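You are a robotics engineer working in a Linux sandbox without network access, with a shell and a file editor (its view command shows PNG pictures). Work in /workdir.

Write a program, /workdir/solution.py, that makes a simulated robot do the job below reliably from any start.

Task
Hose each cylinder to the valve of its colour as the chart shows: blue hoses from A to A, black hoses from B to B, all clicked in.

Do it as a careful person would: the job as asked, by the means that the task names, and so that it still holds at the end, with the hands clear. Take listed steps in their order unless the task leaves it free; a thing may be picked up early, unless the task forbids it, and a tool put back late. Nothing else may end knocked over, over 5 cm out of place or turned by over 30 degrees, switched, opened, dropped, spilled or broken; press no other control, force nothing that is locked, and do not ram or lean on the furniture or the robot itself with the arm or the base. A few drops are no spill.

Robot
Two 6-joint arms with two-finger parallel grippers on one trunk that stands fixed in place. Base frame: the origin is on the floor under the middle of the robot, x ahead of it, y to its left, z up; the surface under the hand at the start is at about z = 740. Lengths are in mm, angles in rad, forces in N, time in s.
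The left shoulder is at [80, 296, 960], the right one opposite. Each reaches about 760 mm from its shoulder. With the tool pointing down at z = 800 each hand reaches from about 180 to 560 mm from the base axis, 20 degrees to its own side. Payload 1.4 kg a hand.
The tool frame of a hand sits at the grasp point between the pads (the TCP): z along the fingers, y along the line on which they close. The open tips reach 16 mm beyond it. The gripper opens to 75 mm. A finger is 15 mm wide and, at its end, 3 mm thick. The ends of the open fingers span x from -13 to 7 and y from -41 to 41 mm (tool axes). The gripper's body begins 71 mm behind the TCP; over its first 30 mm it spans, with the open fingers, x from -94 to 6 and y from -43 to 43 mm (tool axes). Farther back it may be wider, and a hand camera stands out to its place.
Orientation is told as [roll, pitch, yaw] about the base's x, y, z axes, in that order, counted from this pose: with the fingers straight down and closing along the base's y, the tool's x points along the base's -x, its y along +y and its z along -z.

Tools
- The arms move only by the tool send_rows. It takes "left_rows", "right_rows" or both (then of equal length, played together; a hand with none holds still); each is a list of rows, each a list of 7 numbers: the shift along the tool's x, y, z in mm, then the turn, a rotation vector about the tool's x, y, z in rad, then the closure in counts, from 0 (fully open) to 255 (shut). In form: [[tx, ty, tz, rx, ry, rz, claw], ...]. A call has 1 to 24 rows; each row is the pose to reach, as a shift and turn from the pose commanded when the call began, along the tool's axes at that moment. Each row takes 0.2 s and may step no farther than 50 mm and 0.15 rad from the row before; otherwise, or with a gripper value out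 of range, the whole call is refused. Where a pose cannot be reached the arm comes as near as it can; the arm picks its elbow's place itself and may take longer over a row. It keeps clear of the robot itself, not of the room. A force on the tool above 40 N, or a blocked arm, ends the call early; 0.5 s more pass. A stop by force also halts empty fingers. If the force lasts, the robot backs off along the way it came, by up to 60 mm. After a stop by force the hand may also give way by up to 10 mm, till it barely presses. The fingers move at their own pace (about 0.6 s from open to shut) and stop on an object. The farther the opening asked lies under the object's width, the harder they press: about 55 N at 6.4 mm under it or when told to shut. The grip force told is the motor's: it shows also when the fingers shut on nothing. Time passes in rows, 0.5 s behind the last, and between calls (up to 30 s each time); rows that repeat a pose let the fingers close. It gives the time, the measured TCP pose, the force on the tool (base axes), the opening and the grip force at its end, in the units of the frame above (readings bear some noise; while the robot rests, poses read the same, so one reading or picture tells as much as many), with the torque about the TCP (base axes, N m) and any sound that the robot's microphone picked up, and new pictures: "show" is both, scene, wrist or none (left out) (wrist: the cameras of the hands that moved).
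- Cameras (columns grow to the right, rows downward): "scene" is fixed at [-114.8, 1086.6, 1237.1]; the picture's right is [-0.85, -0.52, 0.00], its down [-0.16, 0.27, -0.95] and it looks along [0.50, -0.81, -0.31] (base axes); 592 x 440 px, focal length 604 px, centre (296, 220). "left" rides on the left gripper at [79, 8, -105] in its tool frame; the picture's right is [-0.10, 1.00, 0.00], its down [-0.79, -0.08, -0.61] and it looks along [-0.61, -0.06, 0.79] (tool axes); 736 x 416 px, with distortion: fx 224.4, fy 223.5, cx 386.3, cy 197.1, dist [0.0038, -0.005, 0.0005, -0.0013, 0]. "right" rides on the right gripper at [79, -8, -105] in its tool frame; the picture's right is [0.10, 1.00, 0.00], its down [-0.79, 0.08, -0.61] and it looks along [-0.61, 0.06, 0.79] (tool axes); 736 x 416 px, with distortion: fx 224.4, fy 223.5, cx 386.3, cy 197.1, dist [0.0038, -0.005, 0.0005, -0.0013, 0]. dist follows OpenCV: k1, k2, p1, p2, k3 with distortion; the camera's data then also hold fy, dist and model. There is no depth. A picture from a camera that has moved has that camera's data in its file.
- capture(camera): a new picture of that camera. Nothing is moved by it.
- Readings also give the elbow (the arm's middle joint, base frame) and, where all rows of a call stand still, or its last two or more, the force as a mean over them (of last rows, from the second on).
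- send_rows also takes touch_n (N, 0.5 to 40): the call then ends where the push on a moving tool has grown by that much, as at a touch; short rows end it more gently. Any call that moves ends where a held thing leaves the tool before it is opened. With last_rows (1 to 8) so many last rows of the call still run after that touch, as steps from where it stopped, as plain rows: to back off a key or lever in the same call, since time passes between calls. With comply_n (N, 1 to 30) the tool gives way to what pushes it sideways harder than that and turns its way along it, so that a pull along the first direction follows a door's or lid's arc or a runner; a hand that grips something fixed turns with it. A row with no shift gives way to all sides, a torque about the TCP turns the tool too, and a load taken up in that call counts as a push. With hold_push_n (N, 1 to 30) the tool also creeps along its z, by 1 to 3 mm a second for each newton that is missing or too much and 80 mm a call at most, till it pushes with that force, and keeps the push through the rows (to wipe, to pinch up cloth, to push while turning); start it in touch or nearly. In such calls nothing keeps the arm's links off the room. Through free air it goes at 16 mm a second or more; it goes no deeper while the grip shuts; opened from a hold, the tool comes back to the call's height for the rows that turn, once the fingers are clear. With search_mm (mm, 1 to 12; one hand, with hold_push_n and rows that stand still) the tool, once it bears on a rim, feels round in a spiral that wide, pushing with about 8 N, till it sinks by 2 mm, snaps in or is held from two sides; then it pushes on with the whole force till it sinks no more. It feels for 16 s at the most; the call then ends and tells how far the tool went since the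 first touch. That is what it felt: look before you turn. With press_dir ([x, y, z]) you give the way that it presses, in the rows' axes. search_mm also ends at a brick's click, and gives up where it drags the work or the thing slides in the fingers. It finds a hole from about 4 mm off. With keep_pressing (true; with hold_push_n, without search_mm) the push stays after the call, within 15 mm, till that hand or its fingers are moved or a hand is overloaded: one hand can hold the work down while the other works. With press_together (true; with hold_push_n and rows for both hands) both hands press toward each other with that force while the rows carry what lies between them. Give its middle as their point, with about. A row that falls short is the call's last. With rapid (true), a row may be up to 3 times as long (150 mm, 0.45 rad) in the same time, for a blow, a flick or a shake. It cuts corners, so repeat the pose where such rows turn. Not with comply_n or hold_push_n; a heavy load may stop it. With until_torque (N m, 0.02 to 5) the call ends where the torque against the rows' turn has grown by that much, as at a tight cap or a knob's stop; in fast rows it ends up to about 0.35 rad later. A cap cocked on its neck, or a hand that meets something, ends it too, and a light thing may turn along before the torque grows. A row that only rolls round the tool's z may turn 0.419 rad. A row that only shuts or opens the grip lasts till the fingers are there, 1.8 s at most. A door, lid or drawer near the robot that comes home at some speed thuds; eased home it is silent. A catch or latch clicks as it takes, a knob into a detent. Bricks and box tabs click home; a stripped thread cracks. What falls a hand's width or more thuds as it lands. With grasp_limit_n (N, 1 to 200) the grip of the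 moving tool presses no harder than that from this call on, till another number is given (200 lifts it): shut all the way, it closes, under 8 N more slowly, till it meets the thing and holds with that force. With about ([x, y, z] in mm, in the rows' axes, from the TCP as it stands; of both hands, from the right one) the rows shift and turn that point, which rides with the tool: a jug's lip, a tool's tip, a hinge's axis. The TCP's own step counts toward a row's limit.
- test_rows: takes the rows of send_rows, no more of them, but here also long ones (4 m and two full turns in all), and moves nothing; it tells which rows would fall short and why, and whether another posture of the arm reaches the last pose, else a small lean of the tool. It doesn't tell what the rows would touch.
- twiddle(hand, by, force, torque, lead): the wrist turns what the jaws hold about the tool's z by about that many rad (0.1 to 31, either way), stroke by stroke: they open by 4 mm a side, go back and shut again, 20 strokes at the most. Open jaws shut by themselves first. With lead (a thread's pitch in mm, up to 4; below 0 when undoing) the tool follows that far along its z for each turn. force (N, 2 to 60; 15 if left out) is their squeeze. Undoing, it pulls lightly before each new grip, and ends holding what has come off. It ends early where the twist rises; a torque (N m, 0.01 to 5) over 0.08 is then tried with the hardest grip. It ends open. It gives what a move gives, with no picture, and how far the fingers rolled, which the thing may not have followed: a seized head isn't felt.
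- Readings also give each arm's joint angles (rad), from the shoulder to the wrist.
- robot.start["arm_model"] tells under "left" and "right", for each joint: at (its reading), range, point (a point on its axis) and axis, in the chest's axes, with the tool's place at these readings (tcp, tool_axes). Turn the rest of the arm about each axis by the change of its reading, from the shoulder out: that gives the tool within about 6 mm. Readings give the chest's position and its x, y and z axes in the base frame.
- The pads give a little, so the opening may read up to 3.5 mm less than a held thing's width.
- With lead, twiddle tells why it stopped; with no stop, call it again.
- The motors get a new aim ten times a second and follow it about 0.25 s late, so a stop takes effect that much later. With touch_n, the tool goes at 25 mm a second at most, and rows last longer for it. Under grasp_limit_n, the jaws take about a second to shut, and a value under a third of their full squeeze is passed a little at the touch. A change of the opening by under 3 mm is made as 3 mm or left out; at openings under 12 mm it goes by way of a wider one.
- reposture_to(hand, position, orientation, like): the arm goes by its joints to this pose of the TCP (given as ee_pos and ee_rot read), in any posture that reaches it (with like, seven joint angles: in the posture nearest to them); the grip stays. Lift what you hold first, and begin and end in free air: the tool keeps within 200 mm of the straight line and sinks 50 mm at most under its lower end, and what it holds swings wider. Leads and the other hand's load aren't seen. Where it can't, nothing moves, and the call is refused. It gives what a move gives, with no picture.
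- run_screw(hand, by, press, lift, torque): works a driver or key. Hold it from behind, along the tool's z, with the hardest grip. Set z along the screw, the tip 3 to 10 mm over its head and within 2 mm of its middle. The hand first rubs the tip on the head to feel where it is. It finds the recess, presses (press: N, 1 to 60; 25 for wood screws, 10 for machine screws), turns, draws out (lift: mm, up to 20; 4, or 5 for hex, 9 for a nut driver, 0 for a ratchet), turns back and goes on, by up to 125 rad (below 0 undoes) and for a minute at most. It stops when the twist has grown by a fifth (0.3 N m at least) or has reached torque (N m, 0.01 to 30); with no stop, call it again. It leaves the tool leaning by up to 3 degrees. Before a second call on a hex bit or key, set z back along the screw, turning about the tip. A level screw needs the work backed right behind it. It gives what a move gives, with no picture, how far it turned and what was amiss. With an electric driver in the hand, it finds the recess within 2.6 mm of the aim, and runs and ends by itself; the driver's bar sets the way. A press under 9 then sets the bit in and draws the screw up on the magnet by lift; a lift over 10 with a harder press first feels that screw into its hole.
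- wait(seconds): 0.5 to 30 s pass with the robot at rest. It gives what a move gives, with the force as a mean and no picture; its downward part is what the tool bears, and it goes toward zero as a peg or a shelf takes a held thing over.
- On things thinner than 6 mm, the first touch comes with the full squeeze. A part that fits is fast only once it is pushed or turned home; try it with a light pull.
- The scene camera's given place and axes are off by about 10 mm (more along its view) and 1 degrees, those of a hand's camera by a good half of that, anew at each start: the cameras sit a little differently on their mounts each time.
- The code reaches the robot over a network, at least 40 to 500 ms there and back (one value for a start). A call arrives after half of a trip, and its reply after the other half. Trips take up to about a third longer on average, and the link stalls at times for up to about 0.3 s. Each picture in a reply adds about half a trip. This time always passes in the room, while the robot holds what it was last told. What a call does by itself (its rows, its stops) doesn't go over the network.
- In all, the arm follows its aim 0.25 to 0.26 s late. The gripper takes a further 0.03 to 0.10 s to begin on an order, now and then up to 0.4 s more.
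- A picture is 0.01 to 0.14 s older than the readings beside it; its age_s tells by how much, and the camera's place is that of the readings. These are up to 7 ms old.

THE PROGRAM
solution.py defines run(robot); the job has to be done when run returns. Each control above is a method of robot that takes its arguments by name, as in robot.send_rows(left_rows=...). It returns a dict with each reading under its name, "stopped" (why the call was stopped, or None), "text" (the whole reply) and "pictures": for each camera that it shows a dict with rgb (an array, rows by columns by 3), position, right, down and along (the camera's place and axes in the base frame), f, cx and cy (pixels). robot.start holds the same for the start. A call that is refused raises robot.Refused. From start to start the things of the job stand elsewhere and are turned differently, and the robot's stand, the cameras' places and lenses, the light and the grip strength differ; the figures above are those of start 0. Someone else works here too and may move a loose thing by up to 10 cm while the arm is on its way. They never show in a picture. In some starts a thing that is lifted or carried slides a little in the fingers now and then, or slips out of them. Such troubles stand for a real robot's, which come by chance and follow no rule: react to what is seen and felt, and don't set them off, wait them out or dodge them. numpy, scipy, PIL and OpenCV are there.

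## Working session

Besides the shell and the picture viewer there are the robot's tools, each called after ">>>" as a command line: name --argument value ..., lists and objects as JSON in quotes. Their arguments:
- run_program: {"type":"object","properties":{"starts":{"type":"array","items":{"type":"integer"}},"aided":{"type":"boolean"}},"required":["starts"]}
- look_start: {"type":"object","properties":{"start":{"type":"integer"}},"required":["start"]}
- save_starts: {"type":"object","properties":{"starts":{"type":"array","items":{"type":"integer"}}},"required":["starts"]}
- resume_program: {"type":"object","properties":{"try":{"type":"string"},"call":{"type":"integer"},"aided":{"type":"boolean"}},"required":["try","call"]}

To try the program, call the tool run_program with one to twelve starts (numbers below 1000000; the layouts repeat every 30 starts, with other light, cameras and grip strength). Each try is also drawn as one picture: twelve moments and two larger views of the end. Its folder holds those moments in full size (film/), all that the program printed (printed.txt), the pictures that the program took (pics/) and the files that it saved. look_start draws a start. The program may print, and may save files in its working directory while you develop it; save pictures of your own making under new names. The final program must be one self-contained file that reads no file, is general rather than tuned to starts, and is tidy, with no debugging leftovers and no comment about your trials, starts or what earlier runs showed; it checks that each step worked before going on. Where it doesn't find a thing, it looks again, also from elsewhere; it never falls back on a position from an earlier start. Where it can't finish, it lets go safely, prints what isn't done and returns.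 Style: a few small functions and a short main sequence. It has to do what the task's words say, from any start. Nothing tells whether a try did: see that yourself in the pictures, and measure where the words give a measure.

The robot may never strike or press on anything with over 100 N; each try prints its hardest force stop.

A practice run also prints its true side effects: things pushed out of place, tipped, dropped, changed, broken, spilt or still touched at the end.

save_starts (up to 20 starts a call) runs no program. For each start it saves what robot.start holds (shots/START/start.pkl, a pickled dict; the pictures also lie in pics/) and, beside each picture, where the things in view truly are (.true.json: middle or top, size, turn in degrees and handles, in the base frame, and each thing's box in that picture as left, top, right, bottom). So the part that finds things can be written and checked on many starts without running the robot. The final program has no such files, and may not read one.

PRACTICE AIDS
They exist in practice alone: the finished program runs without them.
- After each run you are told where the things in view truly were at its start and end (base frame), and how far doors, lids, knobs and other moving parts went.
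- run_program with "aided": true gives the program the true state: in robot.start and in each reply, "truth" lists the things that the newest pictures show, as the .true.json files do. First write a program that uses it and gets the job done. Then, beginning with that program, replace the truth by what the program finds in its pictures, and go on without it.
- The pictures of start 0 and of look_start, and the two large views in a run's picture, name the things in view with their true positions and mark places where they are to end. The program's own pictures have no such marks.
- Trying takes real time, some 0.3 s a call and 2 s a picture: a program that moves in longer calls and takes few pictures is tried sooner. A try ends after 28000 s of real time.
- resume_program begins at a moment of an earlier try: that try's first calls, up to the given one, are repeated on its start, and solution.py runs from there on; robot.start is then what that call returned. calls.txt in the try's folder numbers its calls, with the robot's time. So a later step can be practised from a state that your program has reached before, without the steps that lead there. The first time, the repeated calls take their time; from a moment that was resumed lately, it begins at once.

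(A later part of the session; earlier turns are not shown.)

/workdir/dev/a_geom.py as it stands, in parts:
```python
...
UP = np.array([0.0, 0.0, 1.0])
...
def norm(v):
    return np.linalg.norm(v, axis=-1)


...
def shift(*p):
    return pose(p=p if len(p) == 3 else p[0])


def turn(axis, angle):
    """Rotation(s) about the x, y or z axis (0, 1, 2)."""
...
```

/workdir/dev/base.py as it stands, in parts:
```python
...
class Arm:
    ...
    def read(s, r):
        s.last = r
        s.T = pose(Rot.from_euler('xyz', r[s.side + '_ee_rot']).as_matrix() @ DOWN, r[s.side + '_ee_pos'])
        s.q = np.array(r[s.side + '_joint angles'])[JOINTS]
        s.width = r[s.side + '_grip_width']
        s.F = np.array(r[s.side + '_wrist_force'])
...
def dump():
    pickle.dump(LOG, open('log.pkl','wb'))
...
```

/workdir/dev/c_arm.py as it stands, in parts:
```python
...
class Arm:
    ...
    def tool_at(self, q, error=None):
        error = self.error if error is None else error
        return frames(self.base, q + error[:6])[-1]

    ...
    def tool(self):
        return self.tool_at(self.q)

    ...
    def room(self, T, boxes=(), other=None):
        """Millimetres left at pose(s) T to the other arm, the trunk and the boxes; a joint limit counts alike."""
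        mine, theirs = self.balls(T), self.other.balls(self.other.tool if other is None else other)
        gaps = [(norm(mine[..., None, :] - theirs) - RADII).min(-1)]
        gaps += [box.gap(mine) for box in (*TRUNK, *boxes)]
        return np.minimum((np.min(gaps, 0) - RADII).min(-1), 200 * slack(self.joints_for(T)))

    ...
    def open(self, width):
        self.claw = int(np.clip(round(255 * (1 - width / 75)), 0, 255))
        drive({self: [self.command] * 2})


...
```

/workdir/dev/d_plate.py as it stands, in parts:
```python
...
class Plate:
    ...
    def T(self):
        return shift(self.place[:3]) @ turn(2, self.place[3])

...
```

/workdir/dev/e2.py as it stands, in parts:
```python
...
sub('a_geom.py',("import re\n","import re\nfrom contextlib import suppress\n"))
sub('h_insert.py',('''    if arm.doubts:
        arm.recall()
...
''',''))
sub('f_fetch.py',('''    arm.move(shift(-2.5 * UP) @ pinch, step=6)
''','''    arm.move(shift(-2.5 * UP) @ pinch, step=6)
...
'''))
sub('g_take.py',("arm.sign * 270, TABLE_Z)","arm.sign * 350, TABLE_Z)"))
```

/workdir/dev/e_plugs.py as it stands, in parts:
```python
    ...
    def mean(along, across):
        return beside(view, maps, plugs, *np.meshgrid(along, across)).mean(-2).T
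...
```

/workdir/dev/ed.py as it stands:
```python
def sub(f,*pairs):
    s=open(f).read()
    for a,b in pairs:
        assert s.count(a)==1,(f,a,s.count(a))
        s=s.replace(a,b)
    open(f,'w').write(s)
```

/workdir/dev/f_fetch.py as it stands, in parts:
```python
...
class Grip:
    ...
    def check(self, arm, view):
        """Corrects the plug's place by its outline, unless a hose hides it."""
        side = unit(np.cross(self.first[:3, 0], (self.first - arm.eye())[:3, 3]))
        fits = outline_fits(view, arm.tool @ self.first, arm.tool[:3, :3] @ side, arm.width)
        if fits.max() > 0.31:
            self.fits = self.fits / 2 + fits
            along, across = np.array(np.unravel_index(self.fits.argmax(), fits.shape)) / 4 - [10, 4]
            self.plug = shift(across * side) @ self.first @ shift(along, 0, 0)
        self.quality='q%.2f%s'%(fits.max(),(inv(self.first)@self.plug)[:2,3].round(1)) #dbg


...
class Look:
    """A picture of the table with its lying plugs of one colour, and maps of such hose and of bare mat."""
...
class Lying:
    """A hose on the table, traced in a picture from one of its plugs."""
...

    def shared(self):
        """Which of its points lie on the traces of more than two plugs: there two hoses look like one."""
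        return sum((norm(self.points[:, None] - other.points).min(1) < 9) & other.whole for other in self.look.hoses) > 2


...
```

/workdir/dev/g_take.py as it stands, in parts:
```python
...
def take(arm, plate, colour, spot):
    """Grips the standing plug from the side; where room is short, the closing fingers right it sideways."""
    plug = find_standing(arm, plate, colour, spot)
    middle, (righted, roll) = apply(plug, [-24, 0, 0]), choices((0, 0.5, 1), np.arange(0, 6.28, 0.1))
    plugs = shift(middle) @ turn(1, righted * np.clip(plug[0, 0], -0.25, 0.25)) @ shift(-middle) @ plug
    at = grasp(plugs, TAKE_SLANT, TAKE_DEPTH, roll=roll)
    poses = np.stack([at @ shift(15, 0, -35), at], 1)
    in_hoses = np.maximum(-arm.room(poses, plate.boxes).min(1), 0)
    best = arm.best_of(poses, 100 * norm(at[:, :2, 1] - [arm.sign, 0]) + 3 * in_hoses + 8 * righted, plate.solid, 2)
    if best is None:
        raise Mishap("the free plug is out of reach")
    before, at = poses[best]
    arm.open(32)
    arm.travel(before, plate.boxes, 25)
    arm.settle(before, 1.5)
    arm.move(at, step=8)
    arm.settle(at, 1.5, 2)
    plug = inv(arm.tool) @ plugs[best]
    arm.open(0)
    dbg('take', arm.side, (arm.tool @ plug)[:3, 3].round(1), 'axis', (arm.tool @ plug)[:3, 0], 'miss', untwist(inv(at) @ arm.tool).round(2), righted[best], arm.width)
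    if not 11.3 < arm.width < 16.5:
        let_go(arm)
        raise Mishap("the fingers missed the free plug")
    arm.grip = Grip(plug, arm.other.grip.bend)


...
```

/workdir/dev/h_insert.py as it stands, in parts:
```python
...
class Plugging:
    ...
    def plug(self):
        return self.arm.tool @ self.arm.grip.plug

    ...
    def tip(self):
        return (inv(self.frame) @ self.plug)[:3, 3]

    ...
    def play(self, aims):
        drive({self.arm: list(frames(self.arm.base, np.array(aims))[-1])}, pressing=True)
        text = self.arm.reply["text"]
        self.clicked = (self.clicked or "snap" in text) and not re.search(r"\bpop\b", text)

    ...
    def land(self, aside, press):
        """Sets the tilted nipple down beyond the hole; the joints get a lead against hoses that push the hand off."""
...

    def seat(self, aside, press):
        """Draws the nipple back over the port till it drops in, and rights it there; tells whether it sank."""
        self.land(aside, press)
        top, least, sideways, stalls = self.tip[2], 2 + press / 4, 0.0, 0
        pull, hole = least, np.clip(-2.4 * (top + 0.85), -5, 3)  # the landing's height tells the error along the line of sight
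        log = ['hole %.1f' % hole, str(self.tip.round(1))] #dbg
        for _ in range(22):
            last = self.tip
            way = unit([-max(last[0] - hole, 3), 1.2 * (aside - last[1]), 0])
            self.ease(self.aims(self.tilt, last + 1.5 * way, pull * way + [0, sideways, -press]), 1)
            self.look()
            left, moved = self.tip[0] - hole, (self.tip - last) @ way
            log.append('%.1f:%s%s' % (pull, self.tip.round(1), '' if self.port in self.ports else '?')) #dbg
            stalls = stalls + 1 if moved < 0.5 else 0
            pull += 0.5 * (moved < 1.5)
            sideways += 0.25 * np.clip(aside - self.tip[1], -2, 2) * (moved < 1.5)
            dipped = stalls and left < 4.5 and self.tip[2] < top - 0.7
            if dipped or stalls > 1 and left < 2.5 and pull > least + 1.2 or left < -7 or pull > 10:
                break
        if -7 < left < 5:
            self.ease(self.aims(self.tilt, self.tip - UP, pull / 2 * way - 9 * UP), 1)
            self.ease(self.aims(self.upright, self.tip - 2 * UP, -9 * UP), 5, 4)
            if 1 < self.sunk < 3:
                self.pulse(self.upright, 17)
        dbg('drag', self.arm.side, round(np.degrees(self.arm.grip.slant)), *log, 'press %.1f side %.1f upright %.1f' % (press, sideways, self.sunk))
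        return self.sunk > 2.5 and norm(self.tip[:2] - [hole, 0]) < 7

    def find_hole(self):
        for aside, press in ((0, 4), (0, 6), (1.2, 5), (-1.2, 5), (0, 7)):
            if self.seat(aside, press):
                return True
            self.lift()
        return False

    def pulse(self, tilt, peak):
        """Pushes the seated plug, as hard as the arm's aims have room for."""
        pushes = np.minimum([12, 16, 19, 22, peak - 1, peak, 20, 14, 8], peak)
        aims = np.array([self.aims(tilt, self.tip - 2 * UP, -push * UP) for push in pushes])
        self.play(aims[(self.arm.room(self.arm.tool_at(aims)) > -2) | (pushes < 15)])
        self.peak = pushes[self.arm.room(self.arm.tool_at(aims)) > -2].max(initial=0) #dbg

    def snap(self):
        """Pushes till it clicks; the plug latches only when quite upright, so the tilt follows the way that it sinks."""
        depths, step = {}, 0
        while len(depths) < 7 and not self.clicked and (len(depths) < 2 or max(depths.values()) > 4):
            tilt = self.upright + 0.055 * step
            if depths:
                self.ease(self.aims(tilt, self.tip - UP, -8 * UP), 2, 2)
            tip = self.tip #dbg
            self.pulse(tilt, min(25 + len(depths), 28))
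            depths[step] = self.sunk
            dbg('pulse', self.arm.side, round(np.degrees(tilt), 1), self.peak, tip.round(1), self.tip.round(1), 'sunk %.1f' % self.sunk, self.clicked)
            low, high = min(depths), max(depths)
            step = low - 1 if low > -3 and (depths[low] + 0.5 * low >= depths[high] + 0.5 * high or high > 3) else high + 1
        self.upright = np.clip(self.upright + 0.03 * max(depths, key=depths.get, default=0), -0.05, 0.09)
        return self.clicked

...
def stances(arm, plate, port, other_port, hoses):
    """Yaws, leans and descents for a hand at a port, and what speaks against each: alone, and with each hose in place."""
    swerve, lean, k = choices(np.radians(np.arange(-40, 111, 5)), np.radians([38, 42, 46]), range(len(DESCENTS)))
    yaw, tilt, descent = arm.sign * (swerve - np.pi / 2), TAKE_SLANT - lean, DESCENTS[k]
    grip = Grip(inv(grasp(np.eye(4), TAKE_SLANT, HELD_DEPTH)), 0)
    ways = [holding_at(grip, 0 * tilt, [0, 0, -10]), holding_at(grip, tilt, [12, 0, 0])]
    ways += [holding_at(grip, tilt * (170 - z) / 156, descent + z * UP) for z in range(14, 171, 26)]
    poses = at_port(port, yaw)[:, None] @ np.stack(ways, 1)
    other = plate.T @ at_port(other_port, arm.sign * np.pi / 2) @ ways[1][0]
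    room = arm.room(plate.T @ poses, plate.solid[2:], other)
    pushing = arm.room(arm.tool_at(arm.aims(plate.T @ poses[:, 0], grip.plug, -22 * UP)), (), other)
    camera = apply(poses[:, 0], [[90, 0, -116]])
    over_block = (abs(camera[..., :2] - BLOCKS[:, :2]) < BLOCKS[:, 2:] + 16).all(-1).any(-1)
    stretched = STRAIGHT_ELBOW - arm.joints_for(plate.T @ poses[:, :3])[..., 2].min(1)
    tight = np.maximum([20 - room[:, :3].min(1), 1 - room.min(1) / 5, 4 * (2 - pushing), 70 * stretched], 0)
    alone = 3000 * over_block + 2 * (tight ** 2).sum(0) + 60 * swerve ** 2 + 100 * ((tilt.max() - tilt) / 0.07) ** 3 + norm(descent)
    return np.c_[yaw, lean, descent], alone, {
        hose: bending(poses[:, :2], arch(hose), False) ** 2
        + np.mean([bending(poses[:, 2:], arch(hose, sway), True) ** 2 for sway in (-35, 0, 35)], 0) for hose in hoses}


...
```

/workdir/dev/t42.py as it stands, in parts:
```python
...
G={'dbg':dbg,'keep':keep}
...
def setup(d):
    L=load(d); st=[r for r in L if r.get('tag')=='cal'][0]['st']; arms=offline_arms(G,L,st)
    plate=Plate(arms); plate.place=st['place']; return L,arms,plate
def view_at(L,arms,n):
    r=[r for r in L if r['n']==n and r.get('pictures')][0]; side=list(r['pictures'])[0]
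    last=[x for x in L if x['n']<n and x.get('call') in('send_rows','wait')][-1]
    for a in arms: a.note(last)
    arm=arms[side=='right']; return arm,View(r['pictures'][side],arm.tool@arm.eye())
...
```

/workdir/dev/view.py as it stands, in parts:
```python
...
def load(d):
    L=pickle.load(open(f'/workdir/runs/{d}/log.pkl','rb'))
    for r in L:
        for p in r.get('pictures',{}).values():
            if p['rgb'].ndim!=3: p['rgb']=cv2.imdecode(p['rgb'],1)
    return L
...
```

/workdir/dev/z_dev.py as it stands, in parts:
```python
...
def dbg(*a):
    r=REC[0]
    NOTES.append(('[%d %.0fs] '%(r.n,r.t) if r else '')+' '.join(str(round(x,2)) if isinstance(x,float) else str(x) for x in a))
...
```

```bash
cd /workdir/dev; cat p3.py; python3 - <<'E'
import re,glob,numpy as np
S=[];D=[]
for f in sorted(glob.glob('/workdir/runs/05[2-5]_start*/notes.txt')):
    for l in open(f):
        m=re.search(r'pulse (\w+) (\S+) (\S+) \[(.*?)\] \[(.*?)\] sunk (\S+) (\w+)',l)
        if m:
            a=np.array(m[4].split(),float); b=np.array(m[5].split(),float)
            S.append((float(m[6]),np.linalg.norm(b[:2]-a[:2]),m[7]=='True',f[14:26],l[:12]))
c=np.array([s[:2] for s in S if s[2]]); n=np.array([s[:2] for s in S if not s[2]])
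print(len(c),np.percentile(c,[0,1,5,50,95,99,100],axis=0).T.round(1))
print(len(n),np.percentile(n,[0,1,5,50,75,90,95,99,100],axis=0).T.round(1))
print([s for s in S if not s[2] and (s[0]>10.5 or s[1]>4)])
E
```

```text
from t69 import *
import time
PL=[(499,-19,222,-70,3),(460,17,204,50,-6),(488,76,168,30,0),(398,-19,174,0,0),(512,103,162,-10,0),(395,-21,210,-100,3),(387,-13,228,0,3),(391,69,204,-110,6),(485,-73,222,110,0),(489,130,192,-110,3),(430,120,165,-100,0),(430,-70,165,0,-5)]
def put(p):
    plate.place=np.array([*p[:2],778,0.]); plate.chart=shift(p[2],p[3],-38)@turn(2,np.radians(p[4]))@turn(1,CHART_LEAN)
if __name__=='__main__':
  for p in PL:
    put(p); print(p[:3],end=' '); t=time.time(); plan(plate,HOSES)
  print(time.time()-t); put(PL[1])
  U=[(9,7),(8,6),(5,3),(0,10),(1,11),(4,2)]
  for port,yaw,before in((6,65,U[:1]),(5,-100,U[:2]),(5,-90,U[:2]),(10,80,U[:3]),(1,-40,U[:4]),(1,-60,U[:4]),(1,-5,U[:4]),(4,-55,U[:5]),(2,55,U[:5]),(9,-70,U[1:5]),(5,-90,[U[i] for i in(0,1,3,4)])):
            h=[h for h in U if port in h][0]; k=h.index(port); s,a,w=stances(arms[k],plate,port,h[1-k],U); i=np.argmin(abs(s-[np.radians(yaw),0.66,0,0,0]).sum(1)); print('   old',port,yaw,[int(w[h][i]) for h in before],end=';')
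362 [[ 7.9  8.3  9.1 10.7 13.4 14.3 14.5]
 [ 0.   0.1  0.1  0.6  2.2  2.8  3.8]]
275 [[-3.6  0.4  2.3  6.4  8.6 12.2 14.3 16.6 36.9]
 [ 0.   0.1  0.1  0.7  1.3  2.2  4.2 15.  47.3]]
[(13.1, np.float64(10.565036677645754), False, '052_start113', '[113 190s] p'), (14.6, np.float64(1.2206555615733699), False, '052_start113', '[115 195s] p'), (13.9, np.float64(0.5385164807134508), False, '052_start113', '[117 200s] p'), (14.1, np.float64(0.4242640687119289), False, '052_start113', '[119 204s] p'), (36.9, np.float64(45.273060422286456), False, '052_start113', '[149 244s] p'), (5.7, np.float64(4.500000000000001), False, '052_start113', '[151 249s] p'), (3.2, np.float64(4.609772228646444), False, '052_start113', '[153 254s] p'), (4.7, np.float64(4.104875150354756), False, '052_start113', '[155 257s] p'), (29.4, np.float64(47.28223767970379), False, '052_start113', '[177 287s] p'), (1.8, np.float64(5.315072906367328), False, '052_start113', '[179 292s] p'), (-0.2, np.float64(6.612866246946177), False, '052_start113', '[181 296s] p'), (0.6, np.float64(6.82495421230062), False, '052_start113', '[183 301s] p'), (15.0, np.float64(23.398504225697845), False, '052_start113', '[303 458s] p'), (12.2, np.float64(2.8861739379323668), False, '052_start113', '[305 462s] p'), (12.1, np.float64(1.9723082923315984), False, '052_start113', '[307 466s] p'), (13.5, np.float64(2.202271554554527), False, '052_start113', '[309 470s] p'), (9.7, np.float64(8.927485648266254), False, '052_start113', '[325 494s] p'), (10.6, np.float64(1.7088007490635064), False, '052_start113', '[329 501s] p'), (15.0, np.float64(12.020399327809372), False, '052_start113', '[363 553s] p'), (11.8, np.float64(2.1954498400100158), False, '052_start113', '[365 557s] p'), (14.4, np.float64(1.2165525060596398), False, '052_start113',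 '[367 561s] p'), (10.8, np.float64(0.2828427124746185), False, '052_start74/', '[822 1025s] '), (11.9, np.float64(1.1401754250991383), False, '052_start74/', '[824 1029s] '), (12.7, np.float64(0.28284271247461973), False, '052_start74/', '[826 1033s] '), (12.1, np.float64(1.2529964086141665), False, '052_start74/', '[856 1063s] '), (13.2, np.float64(0.8246211251235327), False, '052_start74/', '[858 1067s] '), (14.3, np.float64(0.4472135954999583), False, '052_start74/', '[860 1072s] '), (12.5, np.float64(0.8062257748298542), False, '052_start74/', '[886 1100s] '), (13.5, np.float64(0.9999999999999991), False, '052_start74/', '[888 1104s] '), (15.3, np.float64(1.1045361017187274), False, '052_start74/', '[890 1108s] '), (10.9, np.float64(0.9433981132056602), False, '052_start95/', '[547 829s] p'), (4.9, np.float64(5.315072906367325), False, '053_start123', '[893 1396s] '), (11.1, np.float64(0.5000000000000002), False, '053_start124', '[961 1480s] '), (12.0, np.float64(0.9219544457292888), False, '053_start124', '[963 1486s] '), (13.6, np.float64(1.2041594578792296), False, '055_start144', '[1073 1474s]'), (12.6, np.float64(0.6403124237432848), False, '055_start144', '[1075 1478s]'), (14.4, np.float64(1.3453624047073707), False, '055_start144', '[1077 1483s]'), (14.4, np.float64(0.10000000000000009), False, '055_start144', '[1079 1487s]'), (13.8, np.float64(0.22360679774997896), False, '055_start144', '[1081 1490s]'), (14.3, np.float64(0.8544003745317529), False, '055_start144', '[1083 1495s]'), (12.1, np.float64(0.6403124237432848), False, '055_start144', '[1085 1501s]'), (12.1, np.float64(0.6082762530298225), False, '055_start144', '[1307 1782s]'), (12.5, np.float64(0.36055512754639857), False, '055_start144', '[1309 1786s]'), (12.1, np.float64(0.5385164807134503), False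, '055_start144', '[1311 1790s]'), (11.9, np.float64(0.3605551275463996), False, '055_start144', '[1313 1794s]'), (11.3, np.float64(0.5000000000000003), False, '055_start144', '[1315 1798s]'), (10.9, np.float64(0.10000000000000009), False, '055_start144', '[1317 1802s]'), (17.1, np.float64(7.261542535852834), False, '055_start146', '[660 1022s] '), (16.4, np.float64(2.8017851452243807), False, '055_start146', '[662 1028s] '), (15.8, np.float64(0.3999999999999986), False, '055_start146', '[664 1033s] '), (14.9, np.float64(1.5524174696260025), False, '055_start146', '[666 1038s] '), (-3.6, np.float64(5.208646657242168), False, '055_start146', '[700 1104s] '), (11.3, np.float64(1.6492422502470647), False, '055_start148', '[941 1307s] '), (11.3, np.float64(1.1401754250991374), False, '055_start148', '[943 1311s] '), (11.7, np.float64(0.09999999999999964), False, '055_start148', '[945 1316s] ')]
```

```bash
cd /workdir/dev; python3 - <<'E'
import re,glob,numpy as np
for f in sorted(glob.glob('/workdir/runs/05[2-5]_start*/notes.txt')):
    out=[];cur=[]
    for l in open(f):
        m=re.search(r'^\[(\d+) .* drag (\w+) \d+ hole \S+ \[(.*?)\].*upright (\S+)',l)
        if m:
            top=float(m[3].split()[2]); cur.append((m[1],m[2][0],top,float(m[4])))
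        m=re.search(r'pulse (\w+).* (True|False)$',l)
        if m: cur.append(m[1][0]+('!' if m[2]=='True' else '.'))
        if 'STEP' in l or 'DONE' in l:
            if any(not isinstance(c,str) and not -4<c[2]<3.5 for c in cur): print(f[14:26],cur[0][0],' '.join(c if isinstance(c,str) else '%s%.1f>%.0f'%c[1:] for c in cur)[:230])
            cur=[]
E
```

```text
052_start113 263 l-1.9>-6 l-8.0>10 r-1.2>6 l. l. l. l. l-15.6>9 l. l. l. l. l-25.1>2 l-16.4>23 l. l. l. l.
052_start113 543 l-2.7>-1 l-11.7>11 r1.0>1 r0.6>0 r0.5>1 r-0.3>0
052_start113 824 l-16.5>-2 l0.6>8 r-1.1>-23 r5.5>1 r7.9>0 r3.5>1
052_start74/ 770 r4.6>2 r4.6>3 l-0.4>5 r. r. r. r. r4.7>3 r. r. r. r. r4.6>3 r. r. r. r.
053_start123 833 l1.6>5 r-1.2>5 l. l. l. l. l. l. l. l-1.4>6 l. l. l. l. l. l. l. l-8.2>-6 l-8.1>-1 l-7.6>0 l-5.4>3 l. l.
053_start137 95 l-2.4>3 l-4.1>2 l-0.8>1 l-3.0>0 l-2.5>1
055_start140 989 r-5.0>-6 r2.0>10 r-4.3>-5 r-4.9>-6 r1.9>8
055_start144 935 l0.2>3 r-1.4>6 l. l. l-0.0>1 l0.0>2 l-0.1>10 l-7.4>3 l-0.2>1 l-0.0>12 l. l. l. l. l. l. l.
055_start146 580 r2.9>2 r2.9>2 r5.1>8 l-1.4>5 r. r. r. r. r. r. r. r-8.9>6 r. r. r. r. r. r. r. r-9.0>7 r-9.0>6 r. r. r. r. r. r. r.
```

```bash
cd /workdir/dev; python3 - <<'E'
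from ed import sub
sub('g_take.py',("""    plugs = shift(middle) @ turn(1, righted * np.clip(plug[0, 0], -0.25, 0.25)) @ shift(-middle) @ plug
""","""    righting = righted * np.clip(plug[0, 0], -0.25, 0.25)
    plugs = shift(middle) @ turn(0, 0.38 * arm.sign * abs(righting)) @ turn(1, righting) @ shift(-middle) @ plug
"""),('''"""Grips the standing plug from the side; where room is short, the closing fingers right it sideways."""''',
'''"""Grips the standing plug from the side; where room is short, the closing fingers right it, and it tips forward a little."""'''))
sub('h_insert.py',
('''    def seat(self, aside, press):
        """Draws the nipple back over the port till it drops in, and rights it there; tells whether it sank."""
        self.land(aside, press)
''','''    def seat(self, aside, press):
        """Draws the nipple back over the port till it drops in, and rights it there; tells whether it sank."""
'''),
('''            if self.seat(aside, press):
                return True
''','''            self.land(aside, press)
            if not -4.7 < self.tip[2] < 4.5:  # the plug does not sit in the fingers as it is taken to
                dbg('MISHAP landed at', self.tip)
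                break
            if self.seat(aside, press):
                return True
'''),
('''        """Pushes the seated plug, as hard as the arm's aims have room for."""
        pushes = np.minimum([12, 16, 19, 22, peak - 1, peak, 20, 14, 8], peak)
        aims = np.array([self.aims(tilt, self.tip - 2 * UP, -push * UP) for push in pushes])
        self.play(aims[(self.arm.room(self.arm.tool_at(aims)) > -2) | (pushes < 15)])
        self.peak = pushes[self.arm.room(self.arm.tool_at(aims)) > -2].max(initial=0) #dbg
''','''        """Pushes the seated plug, as hard as the arm's aims have room for; near the trunk a little outward as well."""
        rows = []
        self.peak = (0, 0) #dbg
        for push in np.minimum([12, 16, 19, 22, peak - 1, peak, 20, 14, 8], peak):
            aims = np.array([self.aims(tilt, self.tip - 2 * UP, out * self.frame[0, :3] - push * UP) for out in range(5)])
            free = self.arm.room(self.arm.tool_at(aims)) > -2
            if free.any() or push < 15:
                rows.append(aims[free.argmax()])
                self.peak = max(self.peak, (int(push), int(free.argmax()))) #dbg
        self.play(rows)
'''),
("round(np.degrees(tilt), 1), self.peak,","round(np.degrees(tilt), 1), '%d+%d' % self.peak,"),
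('''        depths, step = {}, 0
''','''        depths, step, seat = {}, 0, self.tip
'''),
('''            low, high = min(depths), max(depths)
''','''            if norm((self.tip - seat)[:2]) > 6 or self.sunk > 15:  # it has jumped out, or slid in the fingers
                break
            low, high = min(depths), max(depths)
'''),
("grip.plug, -22 * UP)), (), other)","grip.plug, [2.5, 0, -22])), (), other)"),
)
sub('f_fetch.py',
('''            self.fits = self.fits / 2 + fits
''','''            self.fits = self.fits / 2 + fits - 0.01 * abs(np.arange(len(fits))[:, None] / 4 - 10)
'''),
('''    def shared(self):
''','''    def crosses(self, other):
        gaps = norm(self.points[:33, None] - other.points[:33]).min(1)
        return other.whole and gaps.min() < 5 and (gaps < 15).mean() < 0.6

    def shared(self):
'''),
)
E
cat t103.py; cat t99.py | head -30
```

```text
# picks: how alone the picked hose seemed, and how far other plugs of the table moved by the pick
import pickle,sys,glob,re,numpy as np
def nums(s): return [float(x) for x in re.findall(r'-?\d+\.?\d*',s)]
out=[]
for d in sorted(sum((glob.glob('/workdir/runs/%s_*'%r) for r in sys.argv[1].split(',')),[])):
    seen=[]; cur=None
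    for l in open(d+'/notes.txt'):
        if 'STEP' in l and '[]' in l: seen=[]
        if '   plug [' in l:
            v=nums(l.split('plug')[1]); seen.append((np.array(v[:2]),v[6],'True' in l,v[4]))
        if '] pick ' in l:
            p=np.array(nums(l.split('pick')[1])[:2]); c=[s for s in seen if np.linalg.norm(s[0]-p)<12]
            others=[s for s in seen if 12<np.linalg.norm(s[0]-p)<110 and s[2]]
            k=[]
            for s in others:
                if all(np.linalg.norm(s[0]-t)>12 for t in k): k.append(s[0])
            cur=[d.split('/')[-1].replace('_start',':'),l.split()[0][1:],[round((1-s[1])*45) for s in c if s[2]],len(k),'']; out.append(cur)
        if cur and 'MISHAP' in l and len(cur[4])<12: cur[4]+='!'+l.split()[-2][:4]
        if '] top ' in l: cur=None
import collections
print(collections.Counter(min(o[2],default=-1) for o in out))
for o in out:
    if min(o[2],default=9)>0 and (o[3]>1 or o[4]): print(*o)
import sys,glob,re
import numpy as np
def nums(s): return [float(x) for x in re.findall(r'-?\d+\.?\d*',s)]
rows=[]
for run in sys.argv[1].split(','):
  for d in sorted(glob.glob('/workdir/runs/%s_start*'%run)):
    L=open(d+'/notes.txt').read().split('\n'); cur=None
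    for l in L:
        if 'STEP' in l: hose=re.search(r'\((\d+), (\d+)\)',l).groups()
        if '] take ' in l:
            side=l.split()[3]; v=nums(l.split(side)[1]); cur=dict(s=d[-3:],n=int(l[1:].split()[0]),side=side[0],hose=','.join(hose),p=v[:3],ax=v[3:6],miss=v[6:9],r=v[-2],w=v[-1],ev='',q=''); rows.append(cur)
        if 'pick ' in l: cur=None
        if not cur: continue
        if '] top ' in l: cur['q']=re.findall(r'q0\.\d+\[[^\]]*\]',l)[cur['side']=='r']
        if '] drag '+cur['side'] in l: cur['ev']+=' %s(z%s)'%(l.split()[-1],nums(l.split('hole')[1])[3])
        if '] pulse '+cur['side'] in l: cur['ev']+='*' if 'True' in l else '.'
for r in sorted(rows,key=lambda r:(r['side'],r['p'][0])):
    if r['s']=='142' and r['w']<5: continue
    print(r['s'],r['side'],'%-5s x%.0f ax%5.2f%5.2f'%(r['hose'],r['p'][0],*r['ax'][:2]),'miss%5.1f%5.1f%5.1f'%tuple(r['miss']),r['r'],r['w'],re.sub(' +',' ',r['q']),r['ev'][:50])
```

```bash
cd /workdir/dev; cat view.py t42.py t69.py | head -80; ls -t t*.py | head -20
```

```text
import pickle, cv2, numpy as np, sys, glob
sys.path.insert(0,'/workdir')
from mont import mont
np.set_printoptions(precision=3, suppress=True, linewidth=220)
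def load(d):
    L=pickle.load(open(f'/workdir/runs/{d}/log.pkl','rb'))
    for r in L:
        for p in r.get('pictures',{}).values():
            if p['rgb'].ndim!=3: p['rgb']=cv2.imdecode(p['rgb'],1)
    return L
def shots(d):
    out=[]
    for r in load(d):
        for c,p in r.get('pictures',{}).items():
            out.append((c,p,r))
    return out
def bgr(p): return np.ascontiguousarray(p['rgb'][:,:,::-1])
def dbg(*a): print(*a)
def keep(*a,**k): pass
class Rb: pass
def offline_arms(G,L,st):
    rb=Rb(); rb.start=dict(L[0]); rb.start['pictures']={s:dict(right=[1,0,0],down=[0,1,0],along=[0,0,1],position=[0,0,0]) for s in('left','right')}
    arms=[G['Arm'](rb,s) for s in('left','right')]
    for a,e,m,q in zip(arms,st['err'],st['mount'],st['q']): a.error=e; a.mount=m; a.q=q
    arms[0].other,arms[1].other=arms[1],arms[0]
    return arms
def crop(rgb,c,w,h,k=2):
    M=np.array([[k,0,-k*(c[0]-w/2)],[0,k,-k*(c[1]-h/2)]],float)
    return cv2.warpAffine(np.ascontiguousarray(np.uint8(np.clip(rgb,0,255))[...,::-1]),M,(int(w*k),int(h*k)),flags=cv2.INTER_CUBIC)
# offline: survey logic on the saved survey pictures of a run
from view import *
import time
G={'dbg':dbg,'keep':keep}
for f in 'a_geom b_kin c_arm d_plate e_plugs f_fetch'.split(): exec(open(f+'.py').read(),G)
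globals().update(G)
def setup(d):
    L=load(d); st=[r for r in L if r.get('tag')=='cal'][0]['st']; arms=offline_arms(G,L,st)
    plate=Plate(arms); plate.place=st['place']; return L,arms,plate
def view_at(L,arms,n):
    r=[r for r in L if r['n']==n and r.get('pictures')][0]; side=list(r['pictures'])[0]
    last=[x for x in L if x['n']<n and x.get('call') in('send_rows','wait')][-1]
    for a in arms: a.note(last)
    arm=arms[side=='right']; return arm,View(r['pictures'][side],arm.tool@arm.eye())
if __name__=='__main__':
    L,arms,plate=setup(sys.argv[1]); col=sys.argv[2]; looks=[]; hoses=[]; ims=[]
    for n in map(int,sys.argv[3].split(',')):
        arm,v=view_at(L,arms,n); lk=Look(v,col,arm.tool[:3,3]+[100,0,0],280); looks.append(lk); m=np.dstack([lk.tube,0*lk.tube,lk.bare]); im=np.ascontiguousarray(np.uint8(v.rgb)[...,::-1]); ims.append(im); len(sys.argv)>4 and ims.append(np.uint8(m*255))
        for p in lk.plugs:
            h=Lying(lk,p)
            print(n,h.plug[:3,3].round(),round(np.degrees(heading_of(h.plug))),'clutter %.0f seen %.2f alone %.2f turn %.0f'%(h.clutter,h.seen.mean(),h.alone.mean(),np.degrees(h.headings[-1]-h.headings[0])),h.whole,'room %.0f'%pick_room(arm,plate,h.plug))
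            if h.whole: hoses.append(h)
            if 1:
                for q,a in zip(v.project(h.points),h.alone): cv2.circle(im,tuple(np.int32(q)),1,(255,255,0) if not h.whole else (0,255,255) if a else (0,0,255),-1)
    for h in sorted(hoses,key=lambda h:h.cost)[:1]:
        t=time.time(); P=plan_drag(arm,plate,looks,h,[]); pl=free_places(arm,plate,looks,h.bend)[0]
        print('drag',h.plug[:3,3].round(),P and [p[:3,3].round() for p in [P[0],P[1][1],P[1][-1]]],pl[:3,3],np.degrees(heading_of(pl)),time.time()-t)
        if P:
            M=P[1][-1]@inv(P[0])
            for v,im in zip([l.view for l in looks],ims):
                for q in v.project(apply(M,h.points)): cv2.circle(im,tuple(np.int32(q)),1,(255,0,255),-1)
                cv2.circle(im,tuple(np.int32(v.project(apply(P[0],[0,0,13])))),6,(255,0,255),1)
    mont(ims,'/workdir/v/m.png',2)
from view import *
G={'dbg':dbg,'keep':keep}
for f in 'a_geom b_kin c_arm d_plate e_plugs f_fetch g_take h_insert'.split(): exec(open(f+'.py').read(),G)
globals().update(G)
L=pickle.load(open('/workdir/runs/049_start109/log.pkl','rb')); st=[r for r in L if r.get('tag')=='cal'][0]['st']; arms=offline_arms(G,L,st); del L
for a in arms: a.error=a.error*0
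plate=Plate(arms)
HOSES=[(0,10),(1,11),(4,2),(5,3),(8,6),(9,7)]
if __name__=='__main__':
  print(arms[0].base)
  for xy in ((400,0),(450,25),(500,125),(500,-75)):
    plate.place=np.array([*xy,778,0.]); print(xy)
    sw=np.arange(-50,181,10); print('      ',' '.join('%4d'%s for s in sw))
    for side,ports in((0,(1,5,9)),(1,(2,6,10))):
        arm=arms[side]
        for port in ports:
            yaw=arm.sign*(np.radians(sw)-np.pi/2); grip=Grip(arm, inv(grasp(np.eye(4), TAKE_SLANT, TAKE_DEPTH)), 0)
            P=np.stack([plate.T@at_port(port,yaw)@holding_at(grip,t,[0,0,z]) for t,z in((0,-10),(0.37,0))],1)
t103.py
t102.py
t101.py
t100.py
t99.py
t98.py
t97.py
t77.py
t96.py
t95.py
t94.py
t93.py
t92.py
t91.py
t90.py
t89.py
t88.py
t87.py
t86.py
t85.py
```

```bash
cd /workdir/dev; nproc; cat > t104.py <<'E'
# picks: would the picked hose count as crossed by another trace?
from t42 import *
import re
from multiprocessing import Pool
G['dbg']=lambda *a:None
def job(d):
    L,arms,plate=setup(d); out=[]
    notes=open('/workdir/runs/%s/notes.txt'%d).read().split('\n'); ns=[]; col=None
    for l in notes:
        if 'STEP' in l: ns=[]; col='blue' if 'blue' in l else 'black'
        if '   plug [' in l:
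            n=int(l[1:].split()[0])
            if n not in ns: ns.append(n)
        if '] pick ' in l:
            p=np.array([float(x) for x in re.findall(r'-?\d+\.?\d*',l.split('pick')[1])[:2]]); hoses=[]
            for n in ns:
                arm,v=view_at(L,arms,n); lk=Look(v,col,arm.tool[:3,3]+[100,0,0],280); lk.hoses=[Lying(lk,q) for q in lk.plugs]; hoses+=lk.hoses
            me=[h for h in hoses if np.linalg.norm(h.plug[:2,3]-p)<12 and h.whole]
            r=[(bool(h.crossed),sum(map(h.crosses,hoses))) for h in me]
            if any(x[1] for x in r): out.append('%s %s %s %s %s'%(d,ns,col,p,r))
            else: out.append(None)
    return out
if __name__=='__main__':
    ds=[d.split('/')[-1] for r in sys.argv[1].split(',') for d in sorted(glob.glob('/workdir/runs/%s_*'%r))]
    R=sum(Pool(4).map(job,ds,1),[]); print(len(R)); print(*[r for r in R if r],sep='\n')
E
time python3 t104.py 053,055
```

```text
2
150
053_start113 [46, 48] black [ 341. -332.] [(True, np.int64(1)), (False, np.int64(1))]
053_start113 [208, 210] blue [269.  92.] [(True, np.int64(1)), (False, np.int64(2))]
053_start113 [330, 332, 334] black [ 463. -300.] [(True, np.int64(1)), (False, np.int64(1))]
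053_start113 [492, 494] blue [264.  93.] [(True, np.int64(2)), (False, np.int64(2))]
053_start113 [795, 797] blue [363. 254.] [(False, np.int64(1))]
053_start120 [46, 48] black [ 528. -233.] [(False, np.int64(1))]
053_start120 [168, 170] blue [333. 280.] [(False, np.int64(1))]
053_start120 [305, 307] black [ 385. -334.] [(True, np.int64(1)), (False, np.int64(1))]
053_start120 [444, 446] blue [328. 256.] [(True, np.int64(2)), (False, np.int64(1))]
053_start120 [583] black [ 307. -250.] [(False, np.int64(1))]
053_start120 [724, 726] blue [330. 254.] [(False, np.int64(1))]
053_start121 [49, 51] black [ 401. -283.] [(True, np.int64(2)), (False, np.int64(1))]
053_start121 [167, 169, 171] blue [558. 216.] [(True, np.int64(1)), (False, np.int64(1))]
053_start121 [290, 292, 294] black [ 518. -324.] [(True, np.int64(1)), (False, np.int64(1))]
053_start121 [722] black [ 217. -210.] [(False, np.int64(1))]
053_start123 [202, 204, 206] blue [242.  92.] [(True, np.int64(1))]
053_start123 [316, 318, 320] black [ 434. -293.] [(True, np.int64(2)), (False, np.int64(2))]
053_start123 [464] blue [296. 247.] [(False, np.int64(1))]
053_start124 [48] black [ 366. -198.] [(False, np.int64(1))]
053_start124 [378, 380] blue [399. 236.] [(True, np.int64(1)), (False, np.int64(1))]
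053_start124 [535, 537] black [ 278. -257.] [(True, np.int64(1))]
053_start124 [649, 651, 653] blue [580. 270.] [(False, np.int64(1))]
053_start127 [43] black [ 272. -142.] [(False, np.int64(1))]
053_start127 [162] blue [293. 256.] [(False, np.int64(1))]
053_start127 [302] black [ 281. -292.] [(False, np.int64(1))]
053_start127 [408] black [ 207. -318.] [(False, np.int64(1))]
053_start127 [524, 526, 528] black [ 366. -263.] [(True, np.int64(1)), (True, np.int64(1))]
053_start127 [654, 657] blue [362. 268.] [(True, np.int64(2)), (False, np.int64(2))]
053_start127 [851] blue [264. 256.] [(False, np.int64(1))]
053_start130 [183] blue [211. 369.] [(False, np.int64(1))]
053_start130 [417, 419] blue [352. 307.] [(False, np.int64(1))]
053_start130 [590, 592] blue [329. 266.] [(False, np.int64(1))]
053_start130 [754] black [ 211. -248.] [(False, np.int64(1))]
053_start133 [48] black [ 317. -192.] [(False, np.int64(1))]
053_start133 [150] blue [302. 219.] [(False, np.int64(1))]
053_start133 [262, 264] black [ 432. -263.] [(False, np.int64(1))]
053_start133 [384, 386] blue [510. 280.] [(False, np.int64(1))]
053_start133 [545] black [ 256. -256.] [(False, np.int64(1))]
053_start133 [707, 709] blue [380. 249.] [(False, np.int64(1))]
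053_start136 [94, 96] black [ 368. -288.] [(True, np.int64(1)), (False, np.int64(1))]
053_start136 [193] black [ 286. -214.] [(False, np.int64(1))]
053_start136 [382, 384] black [ 342. -201.] [(False, np.int64(1))]
053_start136 [478, 480, 482] black [ 218. -366.] [(True, np.int64(1))]
053_start136 [641, 643, 645] blue [242. 375.] [(True, np.int64(3))]
053_start137 [46] black [ 331. -196.] [(False, np.int64(1))]
053_start137 [529] black [ 297. -255.] [(False, np.int64(1))]
053_start137 [649, 652, 654] blue [437. 262.] [(True, np.int64(2)), (False, np.int64(3))]
053_start137 [795, 797] black [ 342. -242.] [(False, np.int64(1))]
053_start137 [959, 961] blue [360. 251.] [(False, np.int64(2))]
053_start71 [43, 45, 47] black [ 529. -268.] [(True, np.int64(2)), (False, np.int64(0))]
053_start71 [158, 160] black [ 403. -388.] [(True, np.int64(1))]
053_start71 [300, 302, 304] blue [484. 198.] [(False, np.int64(1)), (False, np.int64(1)), (False, np.int64(0))]
053_start71 [336, 339] blue [207. 247.] [(True, np.int64(3))]
053_start71 [564] blue [176. 321.] [(False, np.int64(1))]
053_start71 [671] blue [250. 286.] [(False, np.int64(1))]
053_start71 [752] black [ 200. -253.] [(False, np.int64(1))]
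053_start92 [44, 46] black [ 347. -270.] [(False, np.int64(1))]
053_start92 [311] black [ 223. -299.] [(False, np.int64(1))]
053_start92 [430, 433] blue [355. 238.] [(False, np.int64(1))]
053_start92 [612] blue [288. 249.] [(False, np.int64(1))]
053_start92 [748] black [ 239. -289.] [(False, np.int64(1))]
055_start123 [188] blue [310. 296.] [(False, np.int64(1))]
055_start123 [308, 310, 312] black [ 434. -293.] [(True, np.int64(2)), (False, np.int64(1))]
055_start123 [482, 484, 486] blue [382. 243.] [(True, np.int64(1))]
055_start123 [642] blue [267. 250.] [(False, np.int64(1))]
055_start123 [800] black [ 264. -256.] [(False, np.int64(1))]
055_start127 [46] black [ 272. -141.] [(False, np.int64(1))]
055_start127 [162] blue [293. 256.] [(False, np.int64(1))]
055_start127 [315] black [ 214. -249.] [(False, np.int64(1))]
055_start127 [447, 449] blue [362. 266.] [(True, np.int64(1)), (False, np.int64(1))]
055_start127 [626] blue [245. 246.] [(False, np.int64(1))]
055_start127 [777] black [ 308. -254.] [(False, np.int64(1))]
055_start138 [41, 43] black [ 436. -154.] [(False, np.int64(1))]
055_start138 [206] blue [353. 329.] [(False, np.int64(1))]
055_start138 [360, 362] black [ 365. -245.] [(True, np.int64(1)), (False, np.int64(1))]
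055_start138 [488, 490] blue [400. 328.] [(True, np.int64(2)), (False, np.int64(2))]
055_start138 [653, 655] black [ 326. -259.] [(True, np.int64(1)), (False, np.int64(1))]
055_start138 [806] blue [242. 248.] [(False, np.int64(1))]
055_start140 [189] blue [212. 366.] [(False, np.int64(1))]
055_start140 [316, 318] black [ 296. -299.] [(False, np.int64(1))]
055_start140 [461, 463] blue [556. 240.] [(True, np.int64(1)), (False, np.int64(1))]
055_start141 [188, 190] black [ 382. -255.] [(True, np.int64(2)), (False, np.int64(2))]
055_start141 [347] blue [286. 264.] [(False, np.int64(1))]
055_start141 [500, 502] black [ 353. -259.] [(True, np.int64(1)), (False, np.int64(1))]
055_start141 [647, 649] black [ 344. -250.] [(True, np.int64(2)), (False, np.int64(1))]
055_start142 [44] black [ 254. -189.] [(False, np.int64(1))]
055_start142 [280, 282, 284] black [ 447. -206.] [(True, np.int64(7)), (False, np.int64(7))]
055_start142 [456, 458, 460] black [ 248. -284.] [(True, np.int64(1))]
055_start144 [41] black [ 259. -111.] [(False, np.int64(1))]
055_start144 [149, 151] blue [344. 313.] [(True, np.int64(1)), (False, np.int64(2))]
055_start144 [277] black [ 283. -199.] [(False, np.int64(1))]
055_start144 [425, 427] blue [341. 347.] [(False, np.int64(1))]
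055_start144 [579, 581] blue [298. 331.] [(False, np.int64(1))]
055_start145 [195, 197] blue [305. 328.] [(True, np.int64(1)), (False, np.int64(1))]
055_start145 [352, 354, 356] black [ 626. -292.] [(True, np.int64(7))]
055_start145 [406] black [ 264. -255.] [(False, np.int64(1))]
055_start145 [570, 572] blue [336. 253.] [(True, np.int64(1)), (False, np.int64(1))]
055_start145 [783, 785] black [ 342. -367.] [(True, np.int64(2)), (False, np.int64(2))]
055_start145 [938, 940] blue [384. 259.] [(True, np.int64(2)), (False, np.int64(2))]
055_start146 [47, 49, 51] black [ 428. -178.] [(True, np.int64(1)), (False, np.int64(2))]
055_start146 [218] blue [349. 354.] [(False, np.int64(1))]
055_start146 [364] black [ 219. -290.] [(False, np.int64(1))]
055_start146 [515, 517] blue [365. 378.] [(True, np.int64(1)), (False, np.int64(1))]
055_start146 [875] blue [287. 315.] [(False, np.int64(1))]
055_start146 [1055] black [ 260. -244.] [(False, np.int64(1))]
055_start147 [307, 309] black [ 384. -240.] [(False, np.int64(2))]
055_start147 [436, 438] blue [396. 233.] [(False, np.int64(1))]
055_start147 [619, 621] blue [362. 250.] [(False, np.int64(1))]
055_start147 [768, 770] black [ 441. -307.] [(True, np.int64(2)), (False, np.int64(2))]
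055_start148 [46] black [ 324. -170.] [(False, np.int64(1))]
055_start148 [183, 185, 187] blue [507. 282.] [(True, np.int64(0)), (False, np.int64(2))]
055_start148 [589, 591, 593] blue [284. 377.] [(True, np.int64(2)), (True, np.int64(2))]
055_start149 [184, 186, 188] blue [622. 214.] [(True, np.int64(0)), (False, np.int64(1))]
055_start149 [366] black [ 260. -268.] [(False, np.int64(1))]
055_start149 [633, 635, 637] black [ 506. -336.] [(True, np.int64(1)), (False, np.int64(1))]
055_start149 [788, 790] blue [296. 301.] [(True, np.int64(1)), (False, np.int64(1))]
real	2m31.875s
user	4m53.620s
sys	0m5.802s
```

```bash
cd /workdir/dev; python3 - <<'E'
s=open('t104.py').read()
a=s.index("            me=[h"); b=s.index("    return out")
s=s[:a]+"            out.append((d,ns,col,p,[dict(plug=h.plug,points=h.points,headings=h.headings,whole=h.whole,neat=h.neat,crossed=h.crossed,seen=h.seen,alone=h.alone,look=id(h.look)) for h in hoses]))\n"+s[b:]
s=s.replace("print(len(R)); print(*[r for r in R if r],sep='\\n')","pickle.dump(R,open('/workdir/v/picks.pkl','wb'))").replace('Pool(4)','Pool(2)')
open('t104.py','w').write(s)
E
time python3 t104.py 053,055; cat > t105.py <<'E'
import pickle,numpy as np
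R=pickle.load(open('/workdir/v/picks.pkl','rb')); n=0
def cross(a,b):
    g=np.linalg.norm(a['points'][:,None]-b['points'],axis=-1); ang=abs(np.sin(a['headings'][:,None]-b['headings']))
    ok=a['seen'][:,None]&b['seen']
    return b['whole'] and ((g<5)&(ang>0.4)&ok).any() and (g.min(1)<15).mean()<0.6
for d,ns,col,p,H in R:
    me=[h for h in H if np.linalg.norm(h['plug'][:2,3]-p)<12 and h['whole']]
    r=[(int(h['crossed']),int(sum(cross(h,o) for o in H))) for h in me]
    if any(x[1] for x in r): print(d,ns,col,p,r); n+=1
print(n,len(R))
E
python3 t105.py
```

```text
053_start113 [46, 48] black [ 341. -332.] [(1, 1), (0, 0)]
053_start120 [46, 48] black [ 528. -233.] [(0, 1)]
053_start123 [316, 318, 320] black [ 434. -293.] [(1, 4), (0, 0)]
053_start127 [524, 526, 528] black [ 366. -263.] [(1, 2), (1, 2)]
053_start136 [478, 480, 482] black [ 218. -366.] [(1, 1)]
053_start71 [336, 339] blue [207. 247.] [(1, 1)]
055_start123 [308, 310, 312] black [ 434. -293.] [(1, 2), (0, 0)]
055_start142 [280, 282, 284] black [ 447. -206.] [(1, 5), (0, 5)]
055_start145 [352, 354, 356] black [ 626. -292.] [(1, 7)]
9 150
real	2m38.729s
user	5m1.557s
sys	0m4.564s
```

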